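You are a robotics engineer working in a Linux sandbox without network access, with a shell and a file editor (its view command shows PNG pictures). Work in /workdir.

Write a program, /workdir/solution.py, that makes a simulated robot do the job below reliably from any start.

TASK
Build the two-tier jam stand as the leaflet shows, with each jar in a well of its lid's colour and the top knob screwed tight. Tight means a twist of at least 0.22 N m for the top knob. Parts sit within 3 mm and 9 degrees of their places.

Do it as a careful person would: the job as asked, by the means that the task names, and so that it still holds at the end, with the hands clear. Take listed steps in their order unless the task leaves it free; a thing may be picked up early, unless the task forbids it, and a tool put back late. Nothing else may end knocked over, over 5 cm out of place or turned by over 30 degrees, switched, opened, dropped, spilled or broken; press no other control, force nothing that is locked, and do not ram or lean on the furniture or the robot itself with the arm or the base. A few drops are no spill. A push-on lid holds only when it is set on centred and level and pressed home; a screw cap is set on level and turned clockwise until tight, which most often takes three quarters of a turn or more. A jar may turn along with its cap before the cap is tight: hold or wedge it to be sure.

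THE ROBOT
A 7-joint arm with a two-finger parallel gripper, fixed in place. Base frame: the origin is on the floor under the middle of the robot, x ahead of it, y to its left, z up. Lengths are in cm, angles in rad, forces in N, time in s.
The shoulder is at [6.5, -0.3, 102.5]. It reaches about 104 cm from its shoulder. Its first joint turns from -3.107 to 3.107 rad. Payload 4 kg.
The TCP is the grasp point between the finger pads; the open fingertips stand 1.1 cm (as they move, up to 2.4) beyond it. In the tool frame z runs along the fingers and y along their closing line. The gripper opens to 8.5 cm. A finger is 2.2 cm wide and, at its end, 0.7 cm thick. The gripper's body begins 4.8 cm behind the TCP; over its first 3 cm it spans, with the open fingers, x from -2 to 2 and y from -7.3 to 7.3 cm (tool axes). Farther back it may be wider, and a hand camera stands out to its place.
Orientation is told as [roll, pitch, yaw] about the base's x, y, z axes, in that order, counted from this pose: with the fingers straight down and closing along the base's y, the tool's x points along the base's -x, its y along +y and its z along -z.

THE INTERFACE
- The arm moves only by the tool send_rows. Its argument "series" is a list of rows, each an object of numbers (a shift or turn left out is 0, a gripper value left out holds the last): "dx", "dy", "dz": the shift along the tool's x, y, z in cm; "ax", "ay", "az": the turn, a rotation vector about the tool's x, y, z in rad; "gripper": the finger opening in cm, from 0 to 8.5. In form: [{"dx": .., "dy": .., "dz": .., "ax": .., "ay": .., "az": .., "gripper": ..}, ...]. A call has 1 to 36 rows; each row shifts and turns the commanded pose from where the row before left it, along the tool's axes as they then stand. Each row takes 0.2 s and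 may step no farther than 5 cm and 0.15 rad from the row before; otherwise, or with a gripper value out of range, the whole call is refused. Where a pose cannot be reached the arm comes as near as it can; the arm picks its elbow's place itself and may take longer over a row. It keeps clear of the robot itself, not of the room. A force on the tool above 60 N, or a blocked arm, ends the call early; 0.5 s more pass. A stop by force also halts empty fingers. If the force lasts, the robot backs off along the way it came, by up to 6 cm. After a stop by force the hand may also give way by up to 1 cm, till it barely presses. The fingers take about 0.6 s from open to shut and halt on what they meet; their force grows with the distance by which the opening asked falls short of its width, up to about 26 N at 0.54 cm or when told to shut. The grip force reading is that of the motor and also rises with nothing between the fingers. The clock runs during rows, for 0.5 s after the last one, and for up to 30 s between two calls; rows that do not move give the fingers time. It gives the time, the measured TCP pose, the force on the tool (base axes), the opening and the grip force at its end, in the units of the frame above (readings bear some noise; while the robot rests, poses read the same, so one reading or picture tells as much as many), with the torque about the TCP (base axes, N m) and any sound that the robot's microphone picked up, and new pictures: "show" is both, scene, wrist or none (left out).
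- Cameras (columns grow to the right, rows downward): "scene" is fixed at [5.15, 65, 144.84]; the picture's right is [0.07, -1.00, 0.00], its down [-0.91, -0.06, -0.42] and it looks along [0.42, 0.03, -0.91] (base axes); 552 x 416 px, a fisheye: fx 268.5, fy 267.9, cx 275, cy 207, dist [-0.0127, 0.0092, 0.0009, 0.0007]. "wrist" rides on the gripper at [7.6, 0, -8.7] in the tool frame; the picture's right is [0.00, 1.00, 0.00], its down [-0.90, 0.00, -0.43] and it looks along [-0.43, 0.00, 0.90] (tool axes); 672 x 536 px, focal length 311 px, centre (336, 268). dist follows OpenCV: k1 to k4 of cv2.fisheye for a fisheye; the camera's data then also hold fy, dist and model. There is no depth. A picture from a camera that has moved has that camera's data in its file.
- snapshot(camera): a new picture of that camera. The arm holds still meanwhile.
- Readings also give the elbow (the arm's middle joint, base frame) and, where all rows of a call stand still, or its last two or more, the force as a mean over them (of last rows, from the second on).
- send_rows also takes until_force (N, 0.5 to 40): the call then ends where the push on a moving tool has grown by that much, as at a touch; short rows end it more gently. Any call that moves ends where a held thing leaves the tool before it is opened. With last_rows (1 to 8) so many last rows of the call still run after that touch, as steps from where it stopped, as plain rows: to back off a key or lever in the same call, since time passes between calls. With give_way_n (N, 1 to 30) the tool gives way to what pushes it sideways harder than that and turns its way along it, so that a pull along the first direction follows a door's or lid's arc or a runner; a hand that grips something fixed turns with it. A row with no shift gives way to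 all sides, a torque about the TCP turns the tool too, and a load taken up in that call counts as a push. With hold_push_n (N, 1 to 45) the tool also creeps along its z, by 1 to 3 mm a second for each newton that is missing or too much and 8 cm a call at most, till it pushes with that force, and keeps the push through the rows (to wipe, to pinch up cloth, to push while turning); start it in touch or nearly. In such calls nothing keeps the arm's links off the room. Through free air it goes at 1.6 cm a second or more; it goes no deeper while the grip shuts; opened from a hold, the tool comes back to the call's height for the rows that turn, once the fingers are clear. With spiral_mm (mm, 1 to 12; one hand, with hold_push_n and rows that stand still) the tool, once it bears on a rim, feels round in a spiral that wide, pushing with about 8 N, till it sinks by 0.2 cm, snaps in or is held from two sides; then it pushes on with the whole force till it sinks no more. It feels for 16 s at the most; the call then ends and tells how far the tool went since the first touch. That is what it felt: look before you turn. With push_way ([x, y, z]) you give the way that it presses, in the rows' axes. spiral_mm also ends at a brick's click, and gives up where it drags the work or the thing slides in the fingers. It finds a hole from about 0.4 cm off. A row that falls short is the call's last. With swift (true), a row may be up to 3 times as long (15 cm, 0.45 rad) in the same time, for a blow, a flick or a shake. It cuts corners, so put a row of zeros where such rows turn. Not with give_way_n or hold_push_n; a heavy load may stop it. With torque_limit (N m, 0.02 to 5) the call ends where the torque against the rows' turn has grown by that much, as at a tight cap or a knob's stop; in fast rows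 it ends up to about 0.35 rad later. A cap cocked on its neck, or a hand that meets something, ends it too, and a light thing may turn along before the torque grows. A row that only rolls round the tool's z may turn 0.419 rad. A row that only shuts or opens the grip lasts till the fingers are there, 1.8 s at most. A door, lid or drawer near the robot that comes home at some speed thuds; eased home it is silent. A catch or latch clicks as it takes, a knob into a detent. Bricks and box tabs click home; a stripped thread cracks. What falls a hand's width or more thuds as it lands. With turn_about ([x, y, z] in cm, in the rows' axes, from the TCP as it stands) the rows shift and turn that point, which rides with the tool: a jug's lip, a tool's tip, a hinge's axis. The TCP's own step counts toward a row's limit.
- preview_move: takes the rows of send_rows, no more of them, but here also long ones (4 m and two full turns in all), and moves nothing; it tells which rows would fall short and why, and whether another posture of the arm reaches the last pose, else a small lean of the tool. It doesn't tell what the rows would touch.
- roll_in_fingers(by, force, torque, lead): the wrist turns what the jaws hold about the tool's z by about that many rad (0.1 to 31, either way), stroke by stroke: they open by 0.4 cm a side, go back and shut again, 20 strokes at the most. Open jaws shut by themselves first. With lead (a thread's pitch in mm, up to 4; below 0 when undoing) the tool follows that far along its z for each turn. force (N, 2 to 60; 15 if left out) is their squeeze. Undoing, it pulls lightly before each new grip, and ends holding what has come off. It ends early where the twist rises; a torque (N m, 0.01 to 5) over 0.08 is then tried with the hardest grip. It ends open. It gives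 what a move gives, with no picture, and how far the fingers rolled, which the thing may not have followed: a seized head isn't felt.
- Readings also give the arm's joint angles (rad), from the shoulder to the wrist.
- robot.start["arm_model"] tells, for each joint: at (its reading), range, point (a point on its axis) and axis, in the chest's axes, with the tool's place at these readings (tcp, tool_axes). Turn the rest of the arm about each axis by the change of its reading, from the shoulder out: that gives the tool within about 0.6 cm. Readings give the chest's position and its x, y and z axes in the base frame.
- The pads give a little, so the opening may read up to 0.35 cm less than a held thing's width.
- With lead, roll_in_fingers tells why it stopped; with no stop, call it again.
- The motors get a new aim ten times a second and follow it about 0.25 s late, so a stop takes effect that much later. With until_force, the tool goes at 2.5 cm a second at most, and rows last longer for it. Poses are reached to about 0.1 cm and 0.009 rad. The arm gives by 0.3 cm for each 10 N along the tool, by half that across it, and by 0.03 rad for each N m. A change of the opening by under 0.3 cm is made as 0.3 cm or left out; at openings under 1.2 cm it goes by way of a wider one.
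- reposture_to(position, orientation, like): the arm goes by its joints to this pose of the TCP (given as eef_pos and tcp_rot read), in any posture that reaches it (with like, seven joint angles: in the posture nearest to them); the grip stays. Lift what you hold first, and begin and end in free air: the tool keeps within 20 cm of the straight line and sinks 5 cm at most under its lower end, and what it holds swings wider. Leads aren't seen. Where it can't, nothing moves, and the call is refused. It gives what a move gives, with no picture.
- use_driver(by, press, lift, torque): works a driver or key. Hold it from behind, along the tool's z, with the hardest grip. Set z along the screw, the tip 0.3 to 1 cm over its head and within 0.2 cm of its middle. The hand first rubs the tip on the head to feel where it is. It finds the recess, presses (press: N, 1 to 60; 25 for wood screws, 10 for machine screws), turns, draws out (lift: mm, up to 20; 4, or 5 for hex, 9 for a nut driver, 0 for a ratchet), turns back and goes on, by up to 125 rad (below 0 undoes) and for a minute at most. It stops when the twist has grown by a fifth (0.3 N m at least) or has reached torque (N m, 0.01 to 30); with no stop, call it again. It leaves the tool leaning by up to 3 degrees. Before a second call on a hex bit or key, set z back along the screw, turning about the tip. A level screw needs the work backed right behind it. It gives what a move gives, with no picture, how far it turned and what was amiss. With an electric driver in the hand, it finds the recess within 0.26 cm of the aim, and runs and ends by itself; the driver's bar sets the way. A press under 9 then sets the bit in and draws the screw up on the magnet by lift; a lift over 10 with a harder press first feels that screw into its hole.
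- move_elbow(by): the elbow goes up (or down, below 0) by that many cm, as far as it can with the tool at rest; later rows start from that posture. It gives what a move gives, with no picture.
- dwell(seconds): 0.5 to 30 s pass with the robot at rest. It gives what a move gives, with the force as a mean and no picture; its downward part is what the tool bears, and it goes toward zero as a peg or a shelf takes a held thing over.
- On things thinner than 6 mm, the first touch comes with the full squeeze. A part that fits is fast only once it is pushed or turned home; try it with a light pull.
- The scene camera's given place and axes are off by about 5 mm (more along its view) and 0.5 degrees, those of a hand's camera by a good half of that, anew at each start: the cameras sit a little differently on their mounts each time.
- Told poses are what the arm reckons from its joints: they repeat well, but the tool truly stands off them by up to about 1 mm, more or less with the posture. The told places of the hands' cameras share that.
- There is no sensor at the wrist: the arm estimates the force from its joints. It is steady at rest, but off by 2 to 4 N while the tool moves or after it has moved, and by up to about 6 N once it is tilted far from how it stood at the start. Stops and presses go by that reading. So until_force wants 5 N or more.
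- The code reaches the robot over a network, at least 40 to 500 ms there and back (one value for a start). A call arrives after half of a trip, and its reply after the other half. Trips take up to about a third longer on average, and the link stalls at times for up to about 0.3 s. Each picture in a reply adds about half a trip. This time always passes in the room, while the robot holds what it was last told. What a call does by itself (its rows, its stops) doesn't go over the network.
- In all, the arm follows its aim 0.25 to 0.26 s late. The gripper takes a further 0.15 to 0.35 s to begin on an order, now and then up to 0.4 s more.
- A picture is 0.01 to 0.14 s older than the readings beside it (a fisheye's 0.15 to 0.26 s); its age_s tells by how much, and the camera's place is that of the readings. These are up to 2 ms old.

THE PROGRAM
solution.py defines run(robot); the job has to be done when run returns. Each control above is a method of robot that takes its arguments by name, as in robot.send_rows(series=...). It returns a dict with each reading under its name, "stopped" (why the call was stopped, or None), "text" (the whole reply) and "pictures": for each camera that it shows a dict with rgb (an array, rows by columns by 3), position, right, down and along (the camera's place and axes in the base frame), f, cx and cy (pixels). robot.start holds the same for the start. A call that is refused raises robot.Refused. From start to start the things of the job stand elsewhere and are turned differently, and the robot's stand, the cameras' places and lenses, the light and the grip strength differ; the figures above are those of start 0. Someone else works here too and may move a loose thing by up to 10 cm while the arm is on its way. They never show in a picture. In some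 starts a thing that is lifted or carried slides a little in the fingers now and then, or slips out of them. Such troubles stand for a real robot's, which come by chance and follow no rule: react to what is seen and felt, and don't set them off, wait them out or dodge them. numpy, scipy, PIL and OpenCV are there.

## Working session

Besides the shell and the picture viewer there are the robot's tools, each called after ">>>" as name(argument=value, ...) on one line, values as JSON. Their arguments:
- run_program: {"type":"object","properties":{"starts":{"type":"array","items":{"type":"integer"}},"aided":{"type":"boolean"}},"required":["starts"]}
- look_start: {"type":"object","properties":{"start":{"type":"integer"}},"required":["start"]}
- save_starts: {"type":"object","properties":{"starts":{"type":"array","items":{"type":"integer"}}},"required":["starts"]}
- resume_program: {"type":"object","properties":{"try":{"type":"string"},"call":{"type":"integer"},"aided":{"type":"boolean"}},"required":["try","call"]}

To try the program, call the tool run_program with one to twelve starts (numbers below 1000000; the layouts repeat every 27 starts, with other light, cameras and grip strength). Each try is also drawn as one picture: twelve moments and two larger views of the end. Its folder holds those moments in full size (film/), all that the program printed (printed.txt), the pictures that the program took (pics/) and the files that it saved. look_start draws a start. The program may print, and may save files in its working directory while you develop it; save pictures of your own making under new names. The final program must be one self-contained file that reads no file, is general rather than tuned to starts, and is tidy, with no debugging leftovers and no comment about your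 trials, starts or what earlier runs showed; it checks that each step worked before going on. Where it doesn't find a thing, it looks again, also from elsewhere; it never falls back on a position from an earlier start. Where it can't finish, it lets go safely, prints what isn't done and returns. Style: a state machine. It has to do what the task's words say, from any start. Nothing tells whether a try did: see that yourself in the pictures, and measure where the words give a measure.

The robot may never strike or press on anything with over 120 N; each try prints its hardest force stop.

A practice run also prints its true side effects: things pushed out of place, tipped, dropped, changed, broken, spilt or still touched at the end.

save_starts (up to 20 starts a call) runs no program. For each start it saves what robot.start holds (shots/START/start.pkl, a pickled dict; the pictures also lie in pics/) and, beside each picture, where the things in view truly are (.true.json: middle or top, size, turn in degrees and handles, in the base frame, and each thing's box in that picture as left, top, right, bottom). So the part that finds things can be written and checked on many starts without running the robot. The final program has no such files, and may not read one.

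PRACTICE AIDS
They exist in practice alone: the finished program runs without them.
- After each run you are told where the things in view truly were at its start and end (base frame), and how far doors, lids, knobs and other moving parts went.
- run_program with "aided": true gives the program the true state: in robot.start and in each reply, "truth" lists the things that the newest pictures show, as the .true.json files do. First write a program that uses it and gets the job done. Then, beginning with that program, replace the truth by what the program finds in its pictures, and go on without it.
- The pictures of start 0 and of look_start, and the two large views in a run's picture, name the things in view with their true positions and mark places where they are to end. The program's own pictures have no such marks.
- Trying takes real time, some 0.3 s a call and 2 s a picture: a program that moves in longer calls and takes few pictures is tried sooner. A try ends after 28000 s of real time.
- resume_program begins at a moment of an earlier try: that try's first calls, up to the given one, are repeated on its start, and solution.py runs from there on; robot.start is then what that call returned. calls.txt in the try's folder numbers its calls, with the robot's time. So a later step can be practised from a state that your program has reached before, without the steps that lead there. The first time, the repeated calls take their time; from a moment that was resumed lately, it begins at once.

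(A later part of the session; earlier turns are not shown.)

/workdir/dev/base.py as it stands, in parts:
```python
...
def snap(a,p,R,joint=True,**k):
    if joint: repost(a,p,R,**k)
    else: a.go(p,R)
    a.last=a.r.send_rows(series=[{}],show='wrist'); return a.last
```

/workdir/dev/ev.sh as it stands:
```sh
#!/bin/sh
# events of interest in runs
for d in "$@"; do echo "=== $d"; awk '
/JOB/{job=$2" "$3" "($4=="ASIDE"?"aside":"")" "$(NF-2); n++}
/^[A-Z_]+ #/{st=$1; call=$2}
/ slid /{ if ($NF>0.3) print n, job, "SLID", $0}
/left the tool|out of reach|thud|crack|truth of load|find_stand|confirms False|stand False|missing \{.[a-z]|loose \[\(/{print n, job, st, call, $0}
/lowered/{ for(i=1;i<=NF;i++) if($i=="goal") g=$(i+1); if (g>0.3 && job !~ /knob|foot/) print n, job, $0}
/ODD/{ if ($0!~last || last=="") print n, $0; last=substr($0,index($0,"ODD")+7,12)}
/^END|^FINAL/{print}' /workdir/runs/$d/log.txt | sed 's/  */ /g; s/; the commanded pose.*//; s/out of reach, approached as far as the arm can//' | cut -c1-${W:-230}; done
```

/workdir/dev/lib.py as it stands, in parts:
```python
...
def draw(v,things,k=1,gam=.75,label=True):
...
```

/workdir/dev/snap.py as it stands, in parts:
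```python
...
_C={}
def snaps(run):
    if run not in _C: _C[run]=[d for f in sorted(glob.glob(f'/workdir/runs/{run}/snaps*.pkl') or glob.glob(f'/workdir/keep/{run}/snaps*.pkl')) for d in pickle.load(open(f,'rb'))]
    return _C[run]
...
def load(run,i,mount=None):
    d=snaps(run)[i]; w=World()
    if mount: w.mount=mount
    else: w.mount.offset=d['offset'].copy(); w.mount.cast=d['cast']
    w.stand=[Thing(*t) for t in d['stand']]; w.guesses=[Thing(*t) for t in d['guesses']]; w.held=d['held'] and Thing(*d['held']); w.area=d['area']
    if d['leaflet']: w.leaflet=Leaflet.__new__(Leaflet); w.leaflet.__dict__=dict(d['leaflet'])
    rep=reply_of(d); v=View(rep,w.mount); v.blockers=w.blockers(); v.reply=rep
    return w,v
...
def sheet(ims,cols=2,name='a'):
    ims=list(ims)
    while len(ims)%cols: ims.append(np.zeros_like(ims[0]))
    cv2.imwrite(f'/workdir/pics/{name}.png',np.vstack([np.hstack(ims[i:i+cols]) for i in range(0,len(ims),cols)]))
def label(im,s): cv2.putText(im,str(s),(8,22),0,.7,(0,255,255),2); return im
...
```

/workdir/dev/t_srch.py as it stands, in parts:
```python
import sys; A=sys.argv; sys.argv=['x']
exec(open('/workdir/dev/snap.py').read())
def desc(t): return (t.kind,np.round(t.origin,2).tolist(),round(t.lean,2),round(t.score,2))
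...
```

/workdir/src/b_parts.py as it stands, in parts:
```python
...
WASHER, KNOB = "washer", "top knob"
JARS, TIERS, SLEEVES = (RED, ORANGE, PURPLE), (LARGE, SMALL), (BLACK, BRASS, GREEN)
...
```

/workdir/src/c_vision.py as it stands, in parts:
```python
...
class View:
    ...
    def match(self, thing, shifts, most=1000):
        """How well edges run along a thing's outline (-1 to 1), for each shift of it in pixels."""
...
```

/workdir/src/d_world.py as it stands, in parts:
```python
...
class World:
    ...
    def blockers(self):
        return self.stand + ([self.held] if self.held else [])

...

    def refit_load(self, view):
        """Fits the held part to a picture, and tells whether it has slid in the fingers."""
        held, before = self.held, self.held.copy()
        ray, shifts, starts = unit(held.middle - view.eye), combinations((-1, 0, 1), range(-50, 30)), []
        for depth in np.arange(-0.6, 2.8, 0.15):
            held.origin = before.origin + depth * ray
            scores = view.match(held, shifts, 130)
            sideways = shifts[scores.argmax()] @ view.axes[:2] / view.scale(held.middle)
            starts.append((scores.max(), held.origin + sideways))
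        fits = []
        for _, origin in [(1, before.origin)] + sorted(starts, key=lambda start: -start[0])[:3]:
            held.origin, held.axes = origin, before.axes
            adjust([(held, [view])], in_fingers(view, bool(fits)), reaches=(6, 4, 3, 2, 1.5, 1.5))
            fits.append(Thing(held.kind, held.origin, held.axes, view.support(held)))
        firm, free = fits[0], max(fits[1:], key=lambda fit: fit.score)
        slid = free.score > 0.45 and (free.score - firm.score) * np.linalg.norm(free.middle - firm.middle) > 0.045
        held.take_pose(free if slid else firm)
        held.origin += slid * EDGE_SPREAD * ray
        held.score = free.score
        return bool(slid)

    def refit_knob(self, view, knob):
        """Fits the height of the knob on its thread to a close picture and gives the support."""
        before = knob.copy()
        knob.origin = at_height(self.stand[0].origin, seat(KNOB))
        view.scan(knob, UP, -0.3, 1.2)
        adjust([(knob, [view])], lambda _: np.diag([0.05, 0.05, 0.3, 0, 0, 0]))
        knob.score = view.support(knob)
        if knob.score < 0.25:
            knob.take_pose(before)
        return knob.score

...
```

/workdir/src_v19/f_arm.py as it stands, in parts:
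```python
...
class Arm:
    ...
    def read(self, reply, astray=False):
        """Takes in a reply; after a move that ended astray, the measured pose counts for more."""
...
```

```bash
cd /workdir && grep -n -B1 -A3 "load n/a True" runs/029_start52/log.txt | grep "pic\|load\|lowered" | cut -c1-150; grep "load n/a\|load err" runs/029_start52/log.txt | tail -10 | cut -c1-120; sed -n 589,602p runs/029_start52/log.txt | cut -c1-140
```

```text
659-  pic 122
660:    load n/a True sup 0.50 cov 0.63 slid 1.18
662-    lowered n/a above goal 0.01 [-1.8, 2.5, 1.2]
724-  pic 134
725:    load n/a True sup 0.49 cov 0.79 slid 1.77
727-    lowered n/a above goal -0.03 [-0.2, 1.4, 1.6]
746-  pic 138
747:    load n/a True sup 0.54 cov 0.62 slid 0.72
749-    lowered n/a above goal 0.01 [-1.5, 1.8, 2.1]
790-  pic 146
791:    load n/a True sup 0.53 cov 0.60 slid 0.67
793-    lowered n/a above goal 0.10 [-0.7, 1.8, 1.5]
    load err[0.06, -0.01, 0.02] tilt 1/0.6 False sup 0.94 cov 0.53 slid 0.04
    load n/a False sup 0.48 cov 0.58 slid 0.06
    load n/a False sup 0.51 cov 0.60 slid 0.07
    load n/a True sup 0.50 cov 0.63 slid 1.18
    load n/a False sup 0.56 cov 0.54 slid 0.07
    load n/a False sup 0.57 cov 0.58 slid 0.02
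    load n/a True sup 0.49 cov 0.79 slid 1.77
    load n/a True sup 0.54 cov 0.62 slid 0.72
    load n/a False sup 0.53 cov 0.58 slid 0.04
    load n/a True sup 0.53 cov 0.60 slid 0.67
    confirms True purple jar err[0.08, 0.0, 0.04] tilt 0/0.5 sup 0.73 cov 1.00
CHOOSE #458 t1046.4 pose[25.44, 36.65, 94.66, 0.82, 0.29] q[0.9, 0.2, -0.2, 2.0, 0.3, 0.6, -0.5]
INSPECT #458 t1046.4 pose[25.44, 36.65, 94.66, 0.82, 0.29] q[0.9, 0.2, -0.2, 2.0, 0.3, 0.6, -0.5]
  pic 109
    tier err[-0.05, -0.05, -0.02] tilt 0/0.3 dyaw 0.1 sup 0.67 cov 0.56
    stand True small tier sup 0.67 cov 0.56 err[-0.05, -0.05, -0.02] tilt 0/0.3 dyaw 0.1
  pic 110
    tier err[0.07, -0.05, -0.0] tilt 0/0.1 dyaw 0.0 sup 0.68 cov 0.61
    stand True small tier sup 0.68 cov 0.61 err[0.07, -0.05, -0.0] tilt 0/0.1 dyaw 0.0
  pic 111
    tier err[0.11, 0.01, -0.0] tilt 0/0.3 dyaw 0.2 sup 0.76 cov 0.53
    stand True small tier sup 0.76 cov 0.53 err[0.11, 0.01, -0.0] tilt 0/0.3 dyaw 0.2
    jars [0.77, 1.0, 0.75, 0.74, 0.71, 0.64, 0.63, 0.84, 0.84, 0.83, 0.83] loose [('orange jar', [38.39, 36.45, 79.11], 0.78)]
CHOOSE #466 t1073.9 pose[40.26, 28.43, 95.94, 2.32, 0.93] q[2.7, -1.3, 1.7, 1.6, 0.3, 1.3, 1.5]
```

```bash
cd /workdir && python dev/snap.py 029_start52 110 111 122 134 138 146
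```

```text
(no output)
```

View /workdir/pics/a.png

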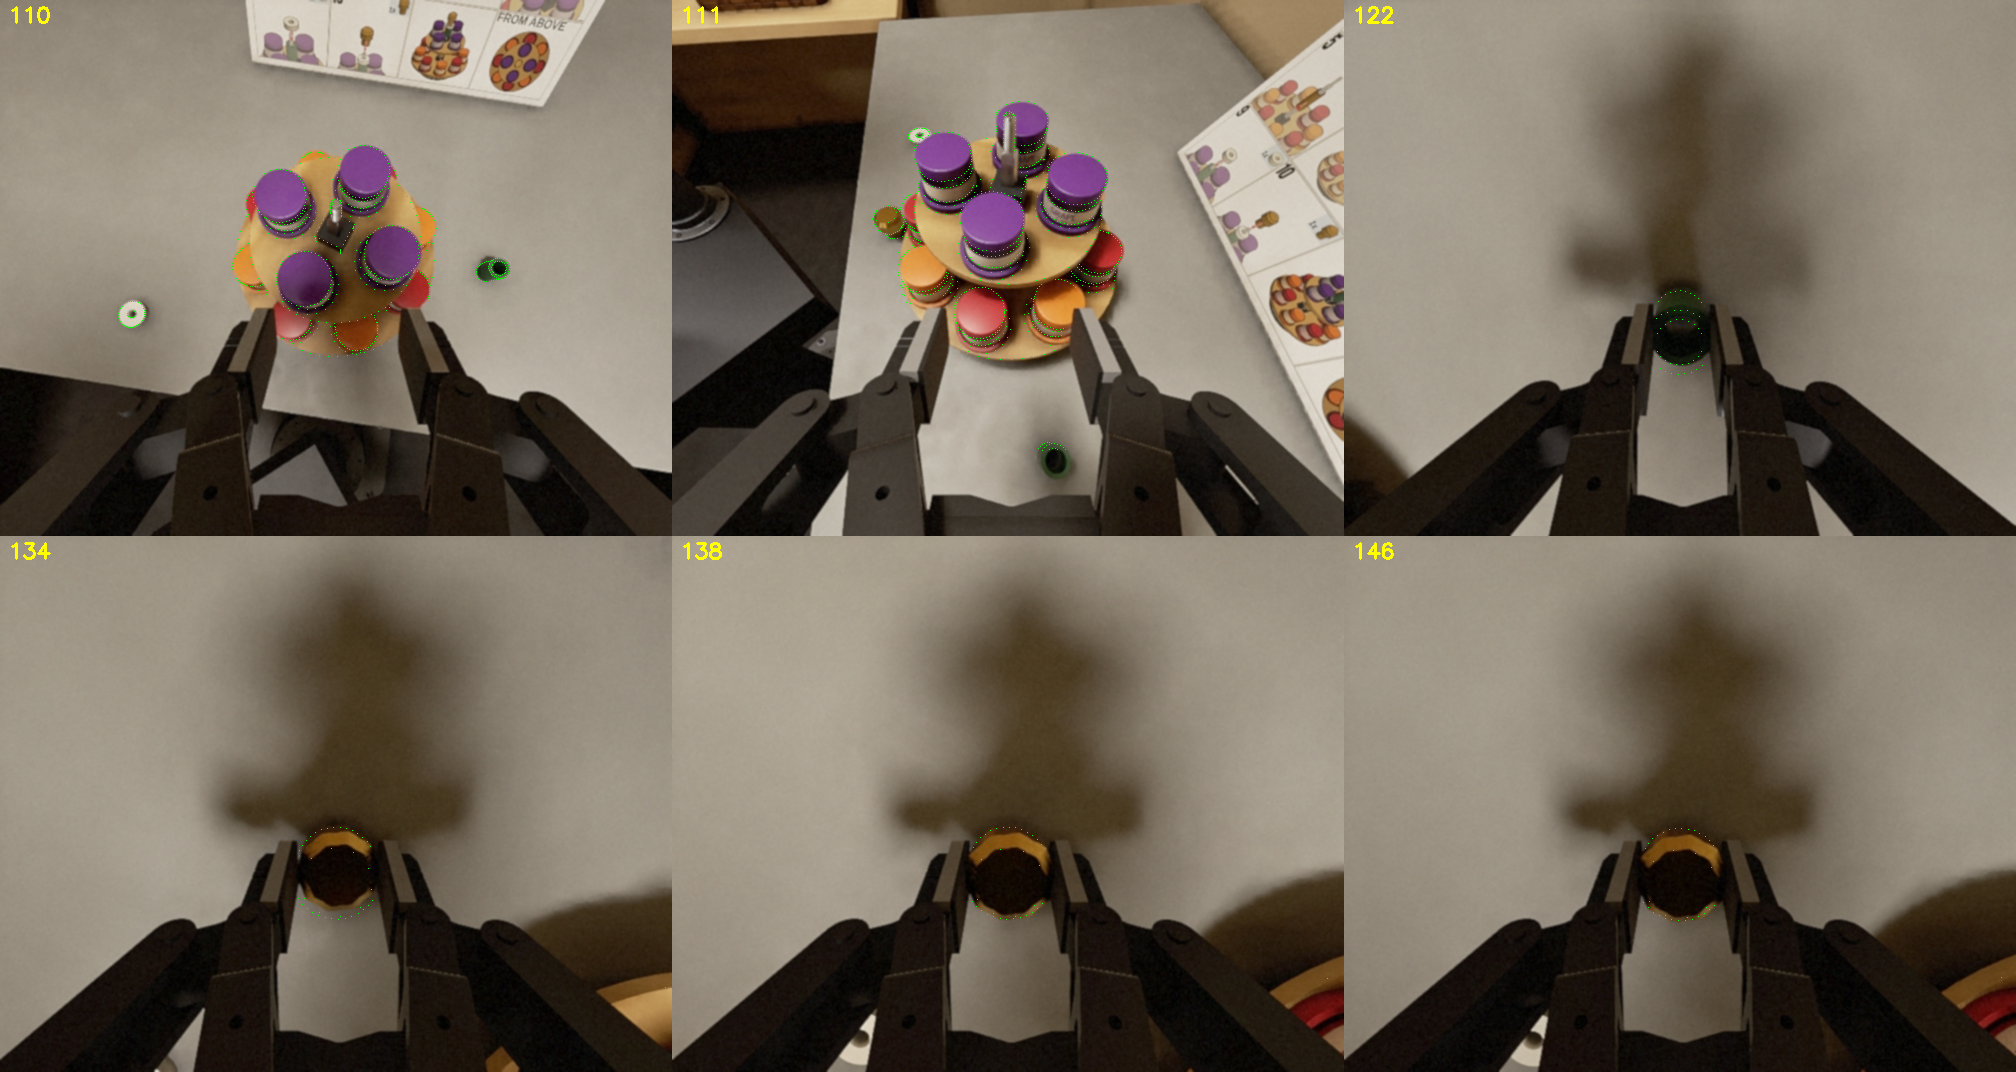

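```bash
cd /workdir && for r in 47 48 49 50 51 53 28; do W=170 dev/ev.sh 029_start$r | grep -v "^END"; done
```

```text
=== 029_start47
FINAL jar offsets [0.01, 0.01, 0.05, 0.05, 0.05, 0.06, 0.06, 0.09, 0.1, 0.14, 0.18, 0.19] tilts 0
=== 029_start48
FINAL jar offsets [0.04, 0.06, 0.08, 0.08, 0.1, 0.1, 0.1, 0.1, 0.1, 0.12, 0.16, 0.18] tilts 0
=== 029_start49
9 orange jar t0.15 SLID load err[0.02, 0.06, -0.1] tilt 1/0.3 True sup 0.83 cov 0.65 slid 0.68
20 top knob aside t0.30 SLID load n/a True sup 0.53 cov 0.67 slid 1.66
FINAL jar offsets [0.03, 0.03, 0.03, 0.07, 0.07, 0.07, 0.08, 0.08, 0.1, 0.1, 0.12, 0.17] tilts 0
=== 029_start50
16 brass sleeve t0.60 lowered n/a above goal 14.53 [-0.7, -1.0, -0.4]
FINAL jar offsets [0.03, 0.05, 0.06, 0.07, 0.08, 0.08, 0.08, 0.08, 0.11, 0.11, 0.11, 0.11] tilts 0
=== 029_start51
3 black sleeve t0.93 CHECK #84 confirms False black sleeve err[-0.09, -0.05, 0.0] tilt 0/0.0 sup 0.14 cov 0.63
6 orange jar t0.45 SLID load err[-0.02, 0.02, -0.07] tilt 1/1.2 True sup 0.81 cov 0.57 slid 1.27
16 purple jar t0.00 SLID load err[-0.03, 0.0, 0.02] tilt 0/0.4 True sup 0.80 cov 0.70 slid 0.43
FINAL jar offsets [0.05, 0.05, 0.05, 0.07, 0.1, 0.1, 0.1, 0.14, 0.14, 0.15, 0.17, 0.19] tilts 0
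=== 029_start53
4 large tier t0.93 lowered err[-0.02, -0.14, 0.33] tilt 0/0.3 dyaw 0.1 above goal 0.33 [-2.8, 1.7, 0.1]
7 orange jar t0.15 lowered err[0.2, 0.03, 0.07] tilt 2/2.3 above goal 1.60 [0.0, -0.3, -2.4]
8 red jar t0.15 lowered err[0.04, 0.11, 0.07] tilt 2/2.3 above goal 1.43 [0.1, 0.0, -2.9]
9 orange jar t0.30 lowered err[0.06, 0.03, 0.1] tilt 2/1.4 above goal 1.09 [-0.3, -0.8, -2.1]
10 red jar t0.30 lowered err[0.11, 0.02, 0.09] tilt 3/2.8 above goal 1.22 [0.3, -1.6, -2.1]
FINAL jar offsets [0.01, 0.01, 0.05, 0.05, 0.05, 0.08, 0.09, 0.1, 0.11, 0.11, 0.12, 0.14] tilts 0
=== 029_start28
2 black sleeve t0.93 SLID load err[-0.03, 0.06, 0.07] tilt 0/0.3 True sup 0.68 cov 0.67 slid 1.09
3 large tier t1.05 lowered err[-0.03, 0.02, 0.0] tilt 0/0.3 dyaw -0.8 above goal 17.60 [0.1, 2.2, -3.1]
3 large tier t1.05 lowered err[0.07, 0.01, 0.47] tilt 1/0.6 dyaw 0.2 above goal 17.57 [0.4, 2.1, -1.2]
3 large tier t1.05 SLID load err[0.01, 0.05, -0.07] tilt 0/0.4 dyaw 0.4 True sup 0.69 cov 0.55 slid 0.57
3 large tier t1.05 lowered err[0.05, 0.01, -0.06] tilt 0/0.3 dyaw 0.1 above goal 17.44 [0.6, 0.6, -3.2]
3 large tier t1.05 lowered err[0.11, -0.06, 0.33] tilt 3/0.4 dyaw -0.1 above goal 17.53 [0.8, 2.1, -1.4]
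3 large tier t1.05 SLID load err[0.24, 0.12, -0.58] tilt 3/0.8 dyaw -0.5 True sup 0.55 cov 0.54 slid 0.90
4 large tier t0.93 CARRY #234 #235 send_rows t530.1 pos[33.86, 53.23, 83.68] F[2.6, -0.5, 2.4] M[-0.07, 0.46, -0.05] w0.0 q[1.5, 0.9, 0.1, 1.8, 1.5, 0.8, -2.5] stopped in
4 large tier t0.93 CARRY #234 truth of load err[-0.06, -0.07, 6.25] tilt 0/0.2 dyaw -0.3 load at [34.8, 53.5, 80.2]
6 red jar t0.15 SLID load err[0.1, 0.1, -0.08] tilt 0/0.2 True sup 0.90 cov 0.65 slid 0.56
17 small tier t0.60 CARRY #494 #495 send_rows t1186.6 pos[64.85, 0.5, 87.11] F[3.0, -1.3, 5.1] M[-0.09, 0.57, 0.25] w0.0 q[-0.6, 0.8, -0.6, 1.6, -0.2, 0.6, 1.3] stopped i
17 small tier t0.60 CARRY #494 truth of load err[-1.56, -0.05, 9.0] tilt 0/0.3 dyaw 9.4 load at [65.2, 1.0, 83.0]
FINAL jar offsets [0.04, 0.04, 0.04, 0.04, 0.06, 0.06, 0.08, 0.11, 0.11, 0.15, 0.15, 0.17] tilts 0
```

```bash
cd /workdir && cat > dev/mk_held.py <<'E'
import sys; sys.argv=['x']
exec(open('/workdir/dev/snap.py').read())
import os
H=[];I=[]
for run in sorted(os.listdir('keep')):
    if run<'023': continue
    for i,d in enumerate(snaps(run)):
        if d['state']=='align' and d['held'][0] in SLEEVES+(WASHER,KNOB): H.append((run,i,d))
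        if d['state']=='inspect': I.append((run,i,d))
    _C.clear()
pickle.dump(H,open('dev/held.pkl','wb')); pickle.dump(I,open('dev/insp.pkl','wb')); print(len(H),len(I))
E
python dev/mk_held.py
cat > dev/t_held.py <<'E'
import sys; A=sys.argv; sys.argv=['x']
exec(open('/workdir/dev/snap.py').read())
import inspect,textwrap
src=open('/workdir/src/d_world.py').read(); i=src.index('    def refit_load'); j=src.index('    def refit_knob')
exec(textwrap.dedent(src[i:j]).replace('return bool(slid)','return bool(slid),firm,free,before'))
for run,i,d in pickle.load(open('dev/held.pkl','rb')):
    _C[run]={i:d}; w,v=load(run,i); s,firm,free,before=refit_load(w,v); D=np.linalg.norm(free.middle-firm.middle); m=(free.score-firm.score)*D
    if m>.02 or (A[1:] and A[1] in w.held.kind): print(run[1:3],run[9:],i,w.held.kind,s,'lean %.1f firm %.2f free %.2f D %.2f m %.3f'%(before.lean,firm.score,free.score,D,m),np.round((w.held.middle-before.middle)@v.tool,2),np.round(w.held.middle-before.middle,2))
E
python dev/t_held.py
```

```text
176 195
25 4 124 top knob True lean 0.0 firm 0.32 free 0.82 D 0.33 m 0.166 [-0.05 -0.03  0.53] [-0.05 -0.03 -0.53]
28 12 43 black sleeve False lean 1.6 firm 0.80 free 0.90 D 0.40 m 0.040 [ 0.02 -0.    0.04] [ 0.    0.02 -0.04]
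28 12 51 black sleeve True lean 0.0 firm 0.16 free 0.75 D 0.68 m 0.401 [-0.64  0.06  0.53] [ 0.04 -0.06 -0.83]
28 17 99 brass sleeve True lean 0.0 firm 0.66 free 0.69 D 1.99 m 0.060 [-1.38 -0.06  1.58] [-0.25  0.02 -2.09]
28 17 100 brass sleeve True lean 0.0 firm 0.77 free 0.85 D 2.27 m 0.185 [-1.13  0.02  2.13] [ 0.27  0.01 -2.4 ]
28 18 194 green sleeve True lean 0.0 firm 0.12 free 0.52 D 1.69 m 0.683 [-1.59  0.06  0.94] [-0.72 -0.32 -1.68]
29 28 20 black sleeve True lean 0.0 firm 0.14 free 0.68 D 0.95 m 0.511 [-0.44  0.02  0.99] [ 0.2   0.49 -0.94]
29 49 108 top knob True lean 0.0 firm 0.36 free 0.53 D 1.48 m 0.243 [-0.99 -0.    1.3 ] [-0.2  -0.53 -1.54]
29 52 122 green sleeve True lean 0.0 firm 0.15 free 0.50 D 1.05 m 0.361 [-0.5   0.08  1.08] [-0.11 -0.14 -1.17]
29 52 130 top knob False lean 0.0 firm 0.48 free 0.57 D 0.40 m 0.037 [-0.01  0.02  0.  ] [ 0.   -0.02 -0.01]
29 52 134 top knob True lean 0.0 firm 0.20 free 0.49 D 1.62 m 0.458 [-0.81 -0.01  1.58] [-0.07 -0.3  -1.75]
29 52 138 top knob True lean 0.0 firm 0.42 free 0.54 D 0.58 m 0.071 [-0.35  0.05  0.64] [ 0.03 -0.16 -0.71]
29 52 146 top knob True lean 0.0 firm 0.43 free 0.53 D 0.52 m 0.049 [-0.34  0.03  0.59] [ 0.01 -0.16 -0.66]
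```

```bash
cd /workdir && awk '/JOB large tier/{c++} c==1' runs/029_start28/log.txt | sed 's/; the commanded pose.*//' | cut -c1-215 | sed -n '1p;12,45p'; echo; grep -A14 "pic 99" keep/028_start17/log.txt | sed 's/; the commanded pose.*//' | cut -c1-200; echo; grep -B2 -m2 "above goal 1.[46]" runs/029_start53/log.txt | cut -c1-260; grep -B5 "above goal 14.53" runs/029_start50/log.txt | cut -c1-260
```

```text
  JOB large tier  from[35.2, 53.7, 74.0] lean 0.0>0.0 score 0.71 to[55.0, 22.4, 78.0] grip h-0.29 t1.05 cpu 1.3
    carried err[0.07, -0.01, 0.03] tilt 0/0.2 dyaw 0.5 2.48 [-0.2, 1.5, -0.9]
ALIGN #83 t229.5 pose[41.84, 37.72, 98.71, -0.86, 1.05] q[1.2, 0.9, -0.1, 1.1, -2.2, -1.8, 0.8]
  pic 24
    load err[0.03, 0.03, 0.05] tilt 0/0.2 dyaw 0.5 False sup 0.69 cov 0.55 slid 0.06
    stand True foot sup 0.49 cov 0.40 err[0.05, 0.07, 0.0] tilt 0/0.0 dyaw 4.5
    post err[0.15, -0.0, 0.0] tilt 0/0.0 dyaw 4.5 sup 0.54 cov 0.40
LOWER #85 t236.1 pose[54.35, 23.11, 98.67, -0.86, 1.05] q[0.9, 0.7, -0.0, 1.5, -2.1, -1.4, 0.9]
    #86 send_rows t239.7 pos[54.26, 23.08, 94.72] F[0.6, 0.8, -0.2] M[-0.03, 0.29, -0.27] w2.48 q[0.9, 0.8, -0.0, 1.5, -2.1, -1.4, 0.8] stopped in row 15: the force on the tool changed by as much as was asked
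    #89 send_rows t244.1 pos[54.18, 23.05, 94.71] F[-1.5, 0.8, 1.7] M[-0.18, 0.49, -0.41] w2.48 q[0.9, 0.8, -0.0, 1.6, -2.0, -1.3, 0.8] stopped in row 5: the force on the tool changed by as much as was asked
    #92 send_rows t249.0 pos[54.36, 23.14, 94.61] F[-1.0, -0.1, -0.7] M[0.09, 0.27, -0.2] w2.48 q[0.9, 0.8, -0.0, 1.4, -2.1, -1.5, 0.8] stopped in row 5: the force on the tool changed by as much as was asked
    #95 send_rows t253.1 pos[54.42, 23.1, 94.87] F[-1.2, 1.2, 2.6] M[-0.02, 0.48, -0.23] w2.48 q[0.9, 0.8, -0.0, 1.5, -2.1, -1.4, 0.8] stopped in row 4: the force on the tool changed by as much as was asked
    #98 send_rows t256.7 pos[54.24, 23.09, 94.68] F[1.1, 1.3, -0.1] M[-0.09, 0.28, -0.25] w2.48 q[0.9, 0.8, -0.0, 1.5, -2.1, -1.4, 0.8] stopped in row 4: the force on the tool changed by as much as was asked
    #101 send_rows t260.1 pos[54.38, 23.1, 94.86] F[-2.3, -0.5, 4.1] M[0.12, 0.58, -0.29] w2.48 q[0.9, 0.8, -0.0, 1.5, -2.1, -1.4, 0.8] stopped in row 3: the force on the tool changed by as much as was asked
    #104 send_rows t265.5 pos[54.23, 23.09, 91.11] F[-2.5, 2.4, -0.7] M[-0.09, 0.2, -0.14] w2.48 q[0.9, 0.9, -0.0, 1.5, -2.1, -1.4, 0.7] stopped in row 14: the force on the tool changed by as much as was asked
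    #107 send_rows t270.3 pos[54.52, 22.48, 91.18] F[1.2, -0.5, -1.3] M[-0.01, 0.08, -0.17] w2.48 q[0.9, 0.8, -0.0, 1.7, -1.9, -1.2, 0.7] stopped in row 3: the force on the tool changed by as much as was asked
    #110 send_rows t276.2 pos[54.17, 22.98, 91.75] F[-1.4, -1.6, 0.3] M[0.06, 0.14, -0.25] w2.48 q[0.9, 0.9, -0.0, 1.4, -2.2, -1.5, 0.8] stopped in row 3: the force on the tool changed by as much as was asked
    lowered err[-0.03, 0.02, 0.0] tilt 0/0.3 dyaw -0.8 above goal 17.60 [0.1, 2.2, -3.1]
CARRY #112 t279.5 pose[54.24, 23.02, 98.74, -1.02, 1.05] q[0.9, 0.8, -0.0, 1.3, -2.2, -1.6, 0.9]
    carried err[0.01, -0.04, 0.06] tilt 0/0.1 dyaw -0.9 2.48 [0.9, -0.2, 1.6]
ALIGN #113 t284.9 pose[41.99, 37.63, 98.66, -0.86, 1.05] q[1.2, 0.9, -0.1, 1.1, -2.2, -1.8, 0.8]
  pic 25
    load err[0.05, 0.0, 0.07] tilt 0/0.0 dyaw -0.7 False sup 0.69 cov 0.56 slid 0.03
    stand True foot sup -0.07 cov 0.40 err[0.35, 0.3, 0.0] tilt 0/0.0 dyaw 3.5
    post err[0.44, 0.1, 0.0] tilt 0/0.0 dyaw 3.5 sup 0.08 cov 0.40
LOWER #115 t291.6 pose[54.45, 22.89, 98.67, -0.86, 1.05] q[0.9, 0.7, -0.1, 1.5, -2.1, -1.5, 0.9]
    #116 send_rows t293.5 pos[54.46, 22.84, 97.73] F[-1.7, -0.2, 4.0] M[0.02, 0.63, -0.42] w2.48 q[0.9, 0.8, -0.1, 1.5, -2.1, -1.4, 0.8] stopped in row 7: the force on the tool changed by as much as was asked
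    #119 send_rows t298.2 pos[54.18, 22.78, 97.4] F[-3.7, 0.3, -0.1] M[-0.07, 0.56, -0.26] w2.48 q[0.9, 0.7, -0.1, 1.6, -2.0, -1.4, 0.8] stopped in row 7: the force on the tool changed by as much as was asked
    #122 send_rows t303.0 pos[54.38, 22.85, 98.05] F[-0.9, 0.3, 1.1] M[-0.24, 0.43, -0.38] w2.48 q[0.9, 0.8, -0.1, 1.4, -2.1, -1.5, 0.9] stopped in row 4: the force on the tool changed by as much as was asked
    #125 send_rows t307.3 pos[54.61, 22.82, 98.34] F[1.2, 2.4, 4.0] M[0.02, 0.46, -0.39] w2.48 q[0.9, 0.8, -0.1, 1.5, -2.1, -1.4, 0.9] stopped in row 4: the force on the tool changed by as much as was asked
    #128 send_rows t312.6 pos[54.18, 22.83, 95.3] F[-2.5, 0.4, 1.2] M[-0.04, 0.35, -0.1] w2.48 q[0.9, 0.8, -0.1, 1.5, -2.1, -1.4, 0.8] stopped in row 13: the force on the tool changed by as much as was asked
    #131 send_rows t316.1 pos[54.31, 22.9, 95.39] F[-3.2, -2.1, -0.2] M[-0.22, 0.53, -0.34] w2.48 q[0.9, 0.8, -0.1, 1.5, -2.1, -1.4, 0.8] stopped in row 3: the force on the tool changed by as much as was asked
    #134 send_rows t319.7 pos[54.29, 22.85, 95.37] F[-5.4, 0.1, -0.9] M[-0.15, 0.2, -0.08] w2.48 q[0.9, 0.8, -0.1, 1.5, -2.1, -1.4, 0.8] stopped in row 3: the force on the tool changed by as much as was asked
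    #137 send_rows t324.4 pos[54.15, 22.76, 95.42] F[-2.8, -0.2, 1.5] M[-0.06, 0.52, -0.26] w2.48 q[0.9, 0.7, -0.1, 1.7, -2.0, -1.3, 0.8] stopped in row 4: the force on the tool changed by as much as was asked
    #140 send_rows t330.3 pos[54.55, 23.0, 95.41] F[-4.3, -0.9, 2.2] M[-0.02, 0.36, -0.16] w2.48 q[0.9, 0.9, -0.1, 1.3, -2.2, -1.6, 0.8] stopped in row 4: the force on the tool changed by as much as was asked

  pic 99
    load n/a True sup 0.69 cov 0.77 slid 2.11
    tier err[-0.04, 0.06, -0.0] tilt 0/0.3 dyaw -0.0 sup 0.60 cov 0.39
    stand True large tier sup 0.60 cov 0.39 err[-0.04, 0.06, -0.0] tilt 0/0.3 dyaw -0.0
    post err[-0.03, 0.09, 0.0] tilt 0/0.0 dyaw 1.0 sup 0.43 cov 0.32
LOWER #424 t1091.4 pose[50.21, 34.29, 102.66, 0.13, 0.6] q[0.3, 0.5, -0.8, 1.7, 1.0, 1.0, -1.4]
    #425 send_rows t1096.8 pos[50.02, 34.33, 94.22] F[-6.1, -2.7, -4.6] M[0.33, -0.64, 0.23] w2.42 q[0.4, 0.6, -0.7, 1.8, 1.2, 0.8, -1.7] stopped in row 24: the force on the tool changed by as much as
    lowered n/a above goal 14.68 [-3.3, -2.2, 0.4]
CARRY #427 t1100.5 pose[50.12, 34.3, 102.71, 0.13, 0.6] q[0.3, 0.4, -0.8, 1.7, 1.0, 1.0, -1.4]
    carried n/a 2.42 [-3.3, -2.3, 0.2]
ALIGN #428 t1102.5 pose[46.09, 33.72, 102.7, 0.13, 0.6] q[0.3, 0.4, -0.8, 1.8, 1.0, 1.0, -1.5]
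  pic 100
    load n/a True sup 0.85 cov 0.86 slid 2.41
    tier err[-0.02, 0.03, 0.0] tilt 0/0.2 dyaw 0.1 sup 0.57 cov 0.40
    stand True large tier sup 0.57 cov 0.40 err[-0.02, 0.03, 0.0] tilt 0/0.2 dyaw 0.1

LOWER #183 t474.2 pose[44.35, 53.15, 83.88, 0.42, 0.12] q[0.9, 0.9, -0.1, 1.1, 0.1, 1.1, -0.6]
    #184 send_rows t476.1 pos[44.35, 53.14, 82.96] F[-0.3, -1.8, 1.5] M[0.21, -0.01, -0.11] w4.21 q[1.0, 0.9, -0.0, 1.1, 0.1, 1.0, -0.6] stopped in row 6: the force on the tool changed by as much as was asked; the commanded pose now lies on the row's line, as 
    lowered err[0.2, 0.03, 0.07] tilt 2/2.3 above goal 1.60 [0.0, -0.3, -2.4]
--
LOWER #212 t533.4 pose[55.56, 41.64, 83.84, 1.48, 0.12] q[0.5, 0.9, -0.3, 1.1, 0.1, 1.1, 0.7]
    #214 send_rows t536.7 pos[55.41, 41.68, 82.49] F[-2.0, -0.9, 3.2] M[0.27, 0.13, -0.08] w4.18 q[0.5, 1.0, -0.2, 1.1, 0.1, 1.0, 0.7] stopped in row 6: the force on the tool changed by as much as was asked; the commanded pose now lies on the row's line, as fa
    lowered err[0.04, 0.11, 0.07] tilt 2/2.3 above goal 1.43 [0.1, 0.0, -2.9]
    tier err[0.13, -0.03, -0.0] tilt 0/0.1 dyaw 0.3 sup 0.65 cov 0.39
    stand True large tier sup 0.65 cov 0.39 err[0.13, -0.03, -0.0] tilt 0/0.1 dyaw 0.3
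    post err[0.11, 0.1, 0.0] tilt 0/0.0 dyaw -4.5 sup 0.51 cov 0.32
LOWER #350 t904.9 pose[46.09, 36.42, 100.56, 0.74, 0.6] q[0.8, 0.2, 0.1, 1.9, -0.1, 0.4, 0.1]
    #352 send_rows t909.7 pos[46.14, 36.34, 96.73] F[-0.8, -0.2, -0.5] M[-0.2, 0.08, 0.16] w2.4 q[0.8, 0.3, 0.0, 2.0, -0.1, 0.3, 0.1] stopped in row 13: the force on the tool changed by as much as was asked; the commanded pose now lies on the row's line, as fa
    lowered n/a above goal 14.53 [-0.7, -1.0, -0.4]
```

```bash
cd /workdir && cat > dev/low.py <<'E'
import re,sys,glob,os
for f in sorted(glob.glob('/workdir/keep/*/log.txt')):
    run=f.split('/')[-2]
    if run<(sys.argv[1] if sys.argv[1:] else '023'): continue
    out=[];st='';dy='';fd=[]
    for l in open(f):
        if l.startswith('  JOB'): job=l.split()[1]+('*' if 'ASIDE' in l else '')
        m=re.match(r'([A-Z_]+) #',l)
        if m: st=m[1]; n=0
        if 'changed by as much' in l: n+=1
        if l.startswith('    foot err'): fd.append(l.split()[-1])
        if l.startswith('    post err'): dy=l.split('err')[1].split(' tilt')[0].replace(' ','').replace(',0.0]',']')
        if 'lowered' in l:
            g=float(l.split('goal ')[1].split()[0])
            if n>1 or (g>.6 and job[:4] not in('top','foot')) or g>4: out.append(f'{job}:{n}@{g}'+(dy if job[:3] not in 'redorapur' else ''))
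        if st=='GRASP' and 'changed by as much' in l: out.append('GRASPSTOP '+job)
    print(run,'yaw',fd,' '.join(out))
E
python dev/low.py
```

```text
023_start2 yaw ['2.5'] 
024_start0 yaw ['-3.5'] 
024_start2 yaw ['1.0'] 
025_start3 yaw ['0.0', '-2.5'] 
025_start4 yaw ['-0.5', '-3.0'] 
025_start5 yaw ['3.0'] 
025_start6 yaw ['5.0'] 
026_start10 yaw ['1.5'] 
026_start11 yaw ['-2.0', '38.0', '-2.5'] 
026_start12 yaw ['3.0', '26.0'] black:1@19.47[-0.46,-0.09]
026_start13 yaw ['0.5'] 
026_start14 yaw ['1.5'] foot*:9@3.65
026_start7 yaw ['3.0'] foot*:9@1.9 foot*:9@2.84
026_start8 yaw ['3.0', '-2.0'] 
026_start9 yaw ['1.0'] 
028_start12 yaw ['3.0', '2.0'] 
028_start14 yaw ['0.0', '-40.0', '-1.0'] large:9@17.92[0.09,0.23] large:2@0.2[0.13,-0.02]
028_start15 yaw ['2.0'] small:2@0.05[0.11,0.07]
028_start16 yaw ['-3.0'] 
028_start17 yaw ['1.0'] brass:1@14.68[-0.03,0.09] green:1@6.64[-0.06,0.12]
028_start18 yaw ['-3.5'] large:3@0.21[0.08,-0.04]
028_start19 yaw ['-1.5'] 
028_start7 yaw ['1.5', '2.5'] 
029_start28 yaw ['4.5', '0.0'] large:9@17.6[0.15,-0.0] large:9@17.57[0.44,0.1] large:9@17.44[0.53,-0.08] large:9@17.53[0.61,-0.08]
029_start47 yaw ['-5.0'] 
029_start48 yaw ['-1.5'] 
029_start49 yaw ['-2.0'] 
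029_start50 yaw ['-4.5'] brass:1@14.53[0.11,0.1]
029_start51 yaw ['4.5'] 
029_start52 yaw ['4.5'] 
029_start53 yaw ['3.0', '4.0'] large:5@0.33[0.14,-0.44] orange:1@1.6 red:1@1.43 red:2@-0.05 orange:1@1.09 red:1@1.22
```

```bash
cd /workdir && awk '/JOB large tier/{c++} c==1' runs/029_start53/log.txt | sed 's/; the commanded pose.*//' | cut -c1-135 | sed -n '12,27p'; grep -A8 "^STUDY" runs/029_start53/log.txt | grep "pic\|foot err" | tr '\n' ' ';  grep -A8 "^STUDY" runs/029_start28/log.txt | grep "pic\|foot err" | tr '\n' ' '; grep "post err" runs/029_start53/log.txt
```

```text
    carried err[0.08, -0.14, 0.53] tilt 0/0.2 dyaw -0.1 2.48 [1.4, -0.2, -3.5]
ALIGN #106 t302.5 pose[48.73, 25.41, 98.77, 1.15, 0.93] q[-0.8, 0.7, -1.3, 2.1, -0.4, 0.1, 1.4]
  pic 29
    load err[0.07, -0.24, 0.36] tilt 0/0.6 dyaw -0.1 False sup 0.65 cov 0.55 slid 0.18
    stand True foot sup 0.25 cov 0.39 err[0.08, -0.12, 0.0] tilt 0/0.0 dyaw 4.0
    post err[0.14, -0.44, 0.0] tilt 0/0.0 dyaw 4.0 sup 0.30 cov 0.39
LOWER #108 t309.1 pose[47.26, 44.19, 98.91, 1.15, 0.94] q[-0.1, 0.7, -1.0, 2.0, -0.7, -0.1, 1.3]
    #110 send_rows t314.8 pos[47.21, 44.4, 92.78] F[-2.1, 1.4, -3.0] M[-0.09, -0.13, -0.5] w2.48 q[-0.1, 0.9, -1.0, 2.0, -0.5, -0.3, 1.
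    #113 send_rows t318.6 pos[47.06, 44.31, 93.25] F[-2.4, 1.0, -3.5] M[-0.04, -0.09, -0.51] w2.48 q[-0.1, 0.9, -1.1, 2.0, -0.5, -0.2, 
    #116 send_rows t325.0 pos[46.95, 44.36, 88.82] F[-1.3, 0.7, -3.2] M[-0.2, 0.03, -0.34] w2.48 q[-0.0, 1.0, -1.0, 2.1, -0.5, -0.5, 1.
    #119 send_rows t329.7 pos[47.05, 44.34, 86.49] F[-2.1, -0.8, -2.7] M[-0.05, -0.14, -0.47] w2.48 q[-0.1, 1.0, -1.0, 2.1, -0.4, -0.5,
    #122 send_rows t335.2 pos[46.98, 44.28, 81.82] F[-2.8, 1.7, 0.1] M[-0.34, 0.08, -0.47] w2.48 q[-0.0, 1.2, -1.0, 2.1, -0.3, -0.6, 1.
    lowered err[-0.02, -0.14, 0.33] tilt 0/0.3 dyaw 0.1 above goal 0.33 [-2.8, 1.7, 0.1]
RELEASE #122 t335.2 pose[46.98, 44.28, 81.82, 1.16, 0.94] q[-0.0, 1.2, -1.0, 2.1, -0.3, -0.6, 1.3]
CHECK #124 t340.1 pose[47.2, 44.19, 99.23, 1.15, 0.94] q[-0.1, 0.6, -1.0, 2.0, -0.5, -0.1, 1.1]
  pic 30
  pic 10   pic 11   pic 12     foot err[0.05, -0.02, 0.0] tilt 0/0.0 dyaw 3.0   pic 20   pic 21   pic 22     foot err[0.08, -0.08, 0.0] tilt 0/0.0 dyaw 4.0   pic 11   pic 12   pic 13     foot err[0.06, 0.06, 0.0] tilt 0/0.0 dyaw 4.5   pic 30   pic 31   pic 32     foot err[0.04, 0.06, 0.0] tilt 0/0.0 dyaw 0.0     post err[0.08, -0.12, 0.0] tilt 0/0.0 dyaw 4.0 sup 0.62 cov 0.50
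    post err[0.14, -0.44, 0.0] tilt 0/0.0 dyaw 4.0 sup 0.30 cov 0.39
    post err[0.05, -0.17, 0.0] tilt 0/0.0 dyaw 1.0 sup 0.18 cov 0.32
    post err[0.05, -0.11, 0.0] tilt 0/0.0 dyaw 1.0 sup 0.41 cov 0.38
    post err[-0.02, -0.03, 0.0] tilt 0/0.0 dyaw 1.0 sup 0.87 cov 0.21
    post err[0.04, -0.05, 0.0] tilt 0/0.0 dyaw 1.0 sup 0.77 cov 0.23
    post err[0.06, -0.06, 0.0] tilt 0/0.0 dyaw 1.0 sup 0.82 cov 0.25
```

```bash
cd /workdir && python - <<'E'
import sys; sys.argv=['x']
exec(open('/workdir/dev/snap.py').read())
out=[]
for run,i in (('029_start53',20),('029_start53',21),('029_start53',22),('029_start53',29),('029_start28',24),('029_start53',26)):
    w,v=load(run,i); out.append(label(draw(v,w.blockers(),label=False),f'{run[-2:]}:{i} '+snaps(run)[i]['state']))
sheet(out,3)
E
```

```text
(no output)
```

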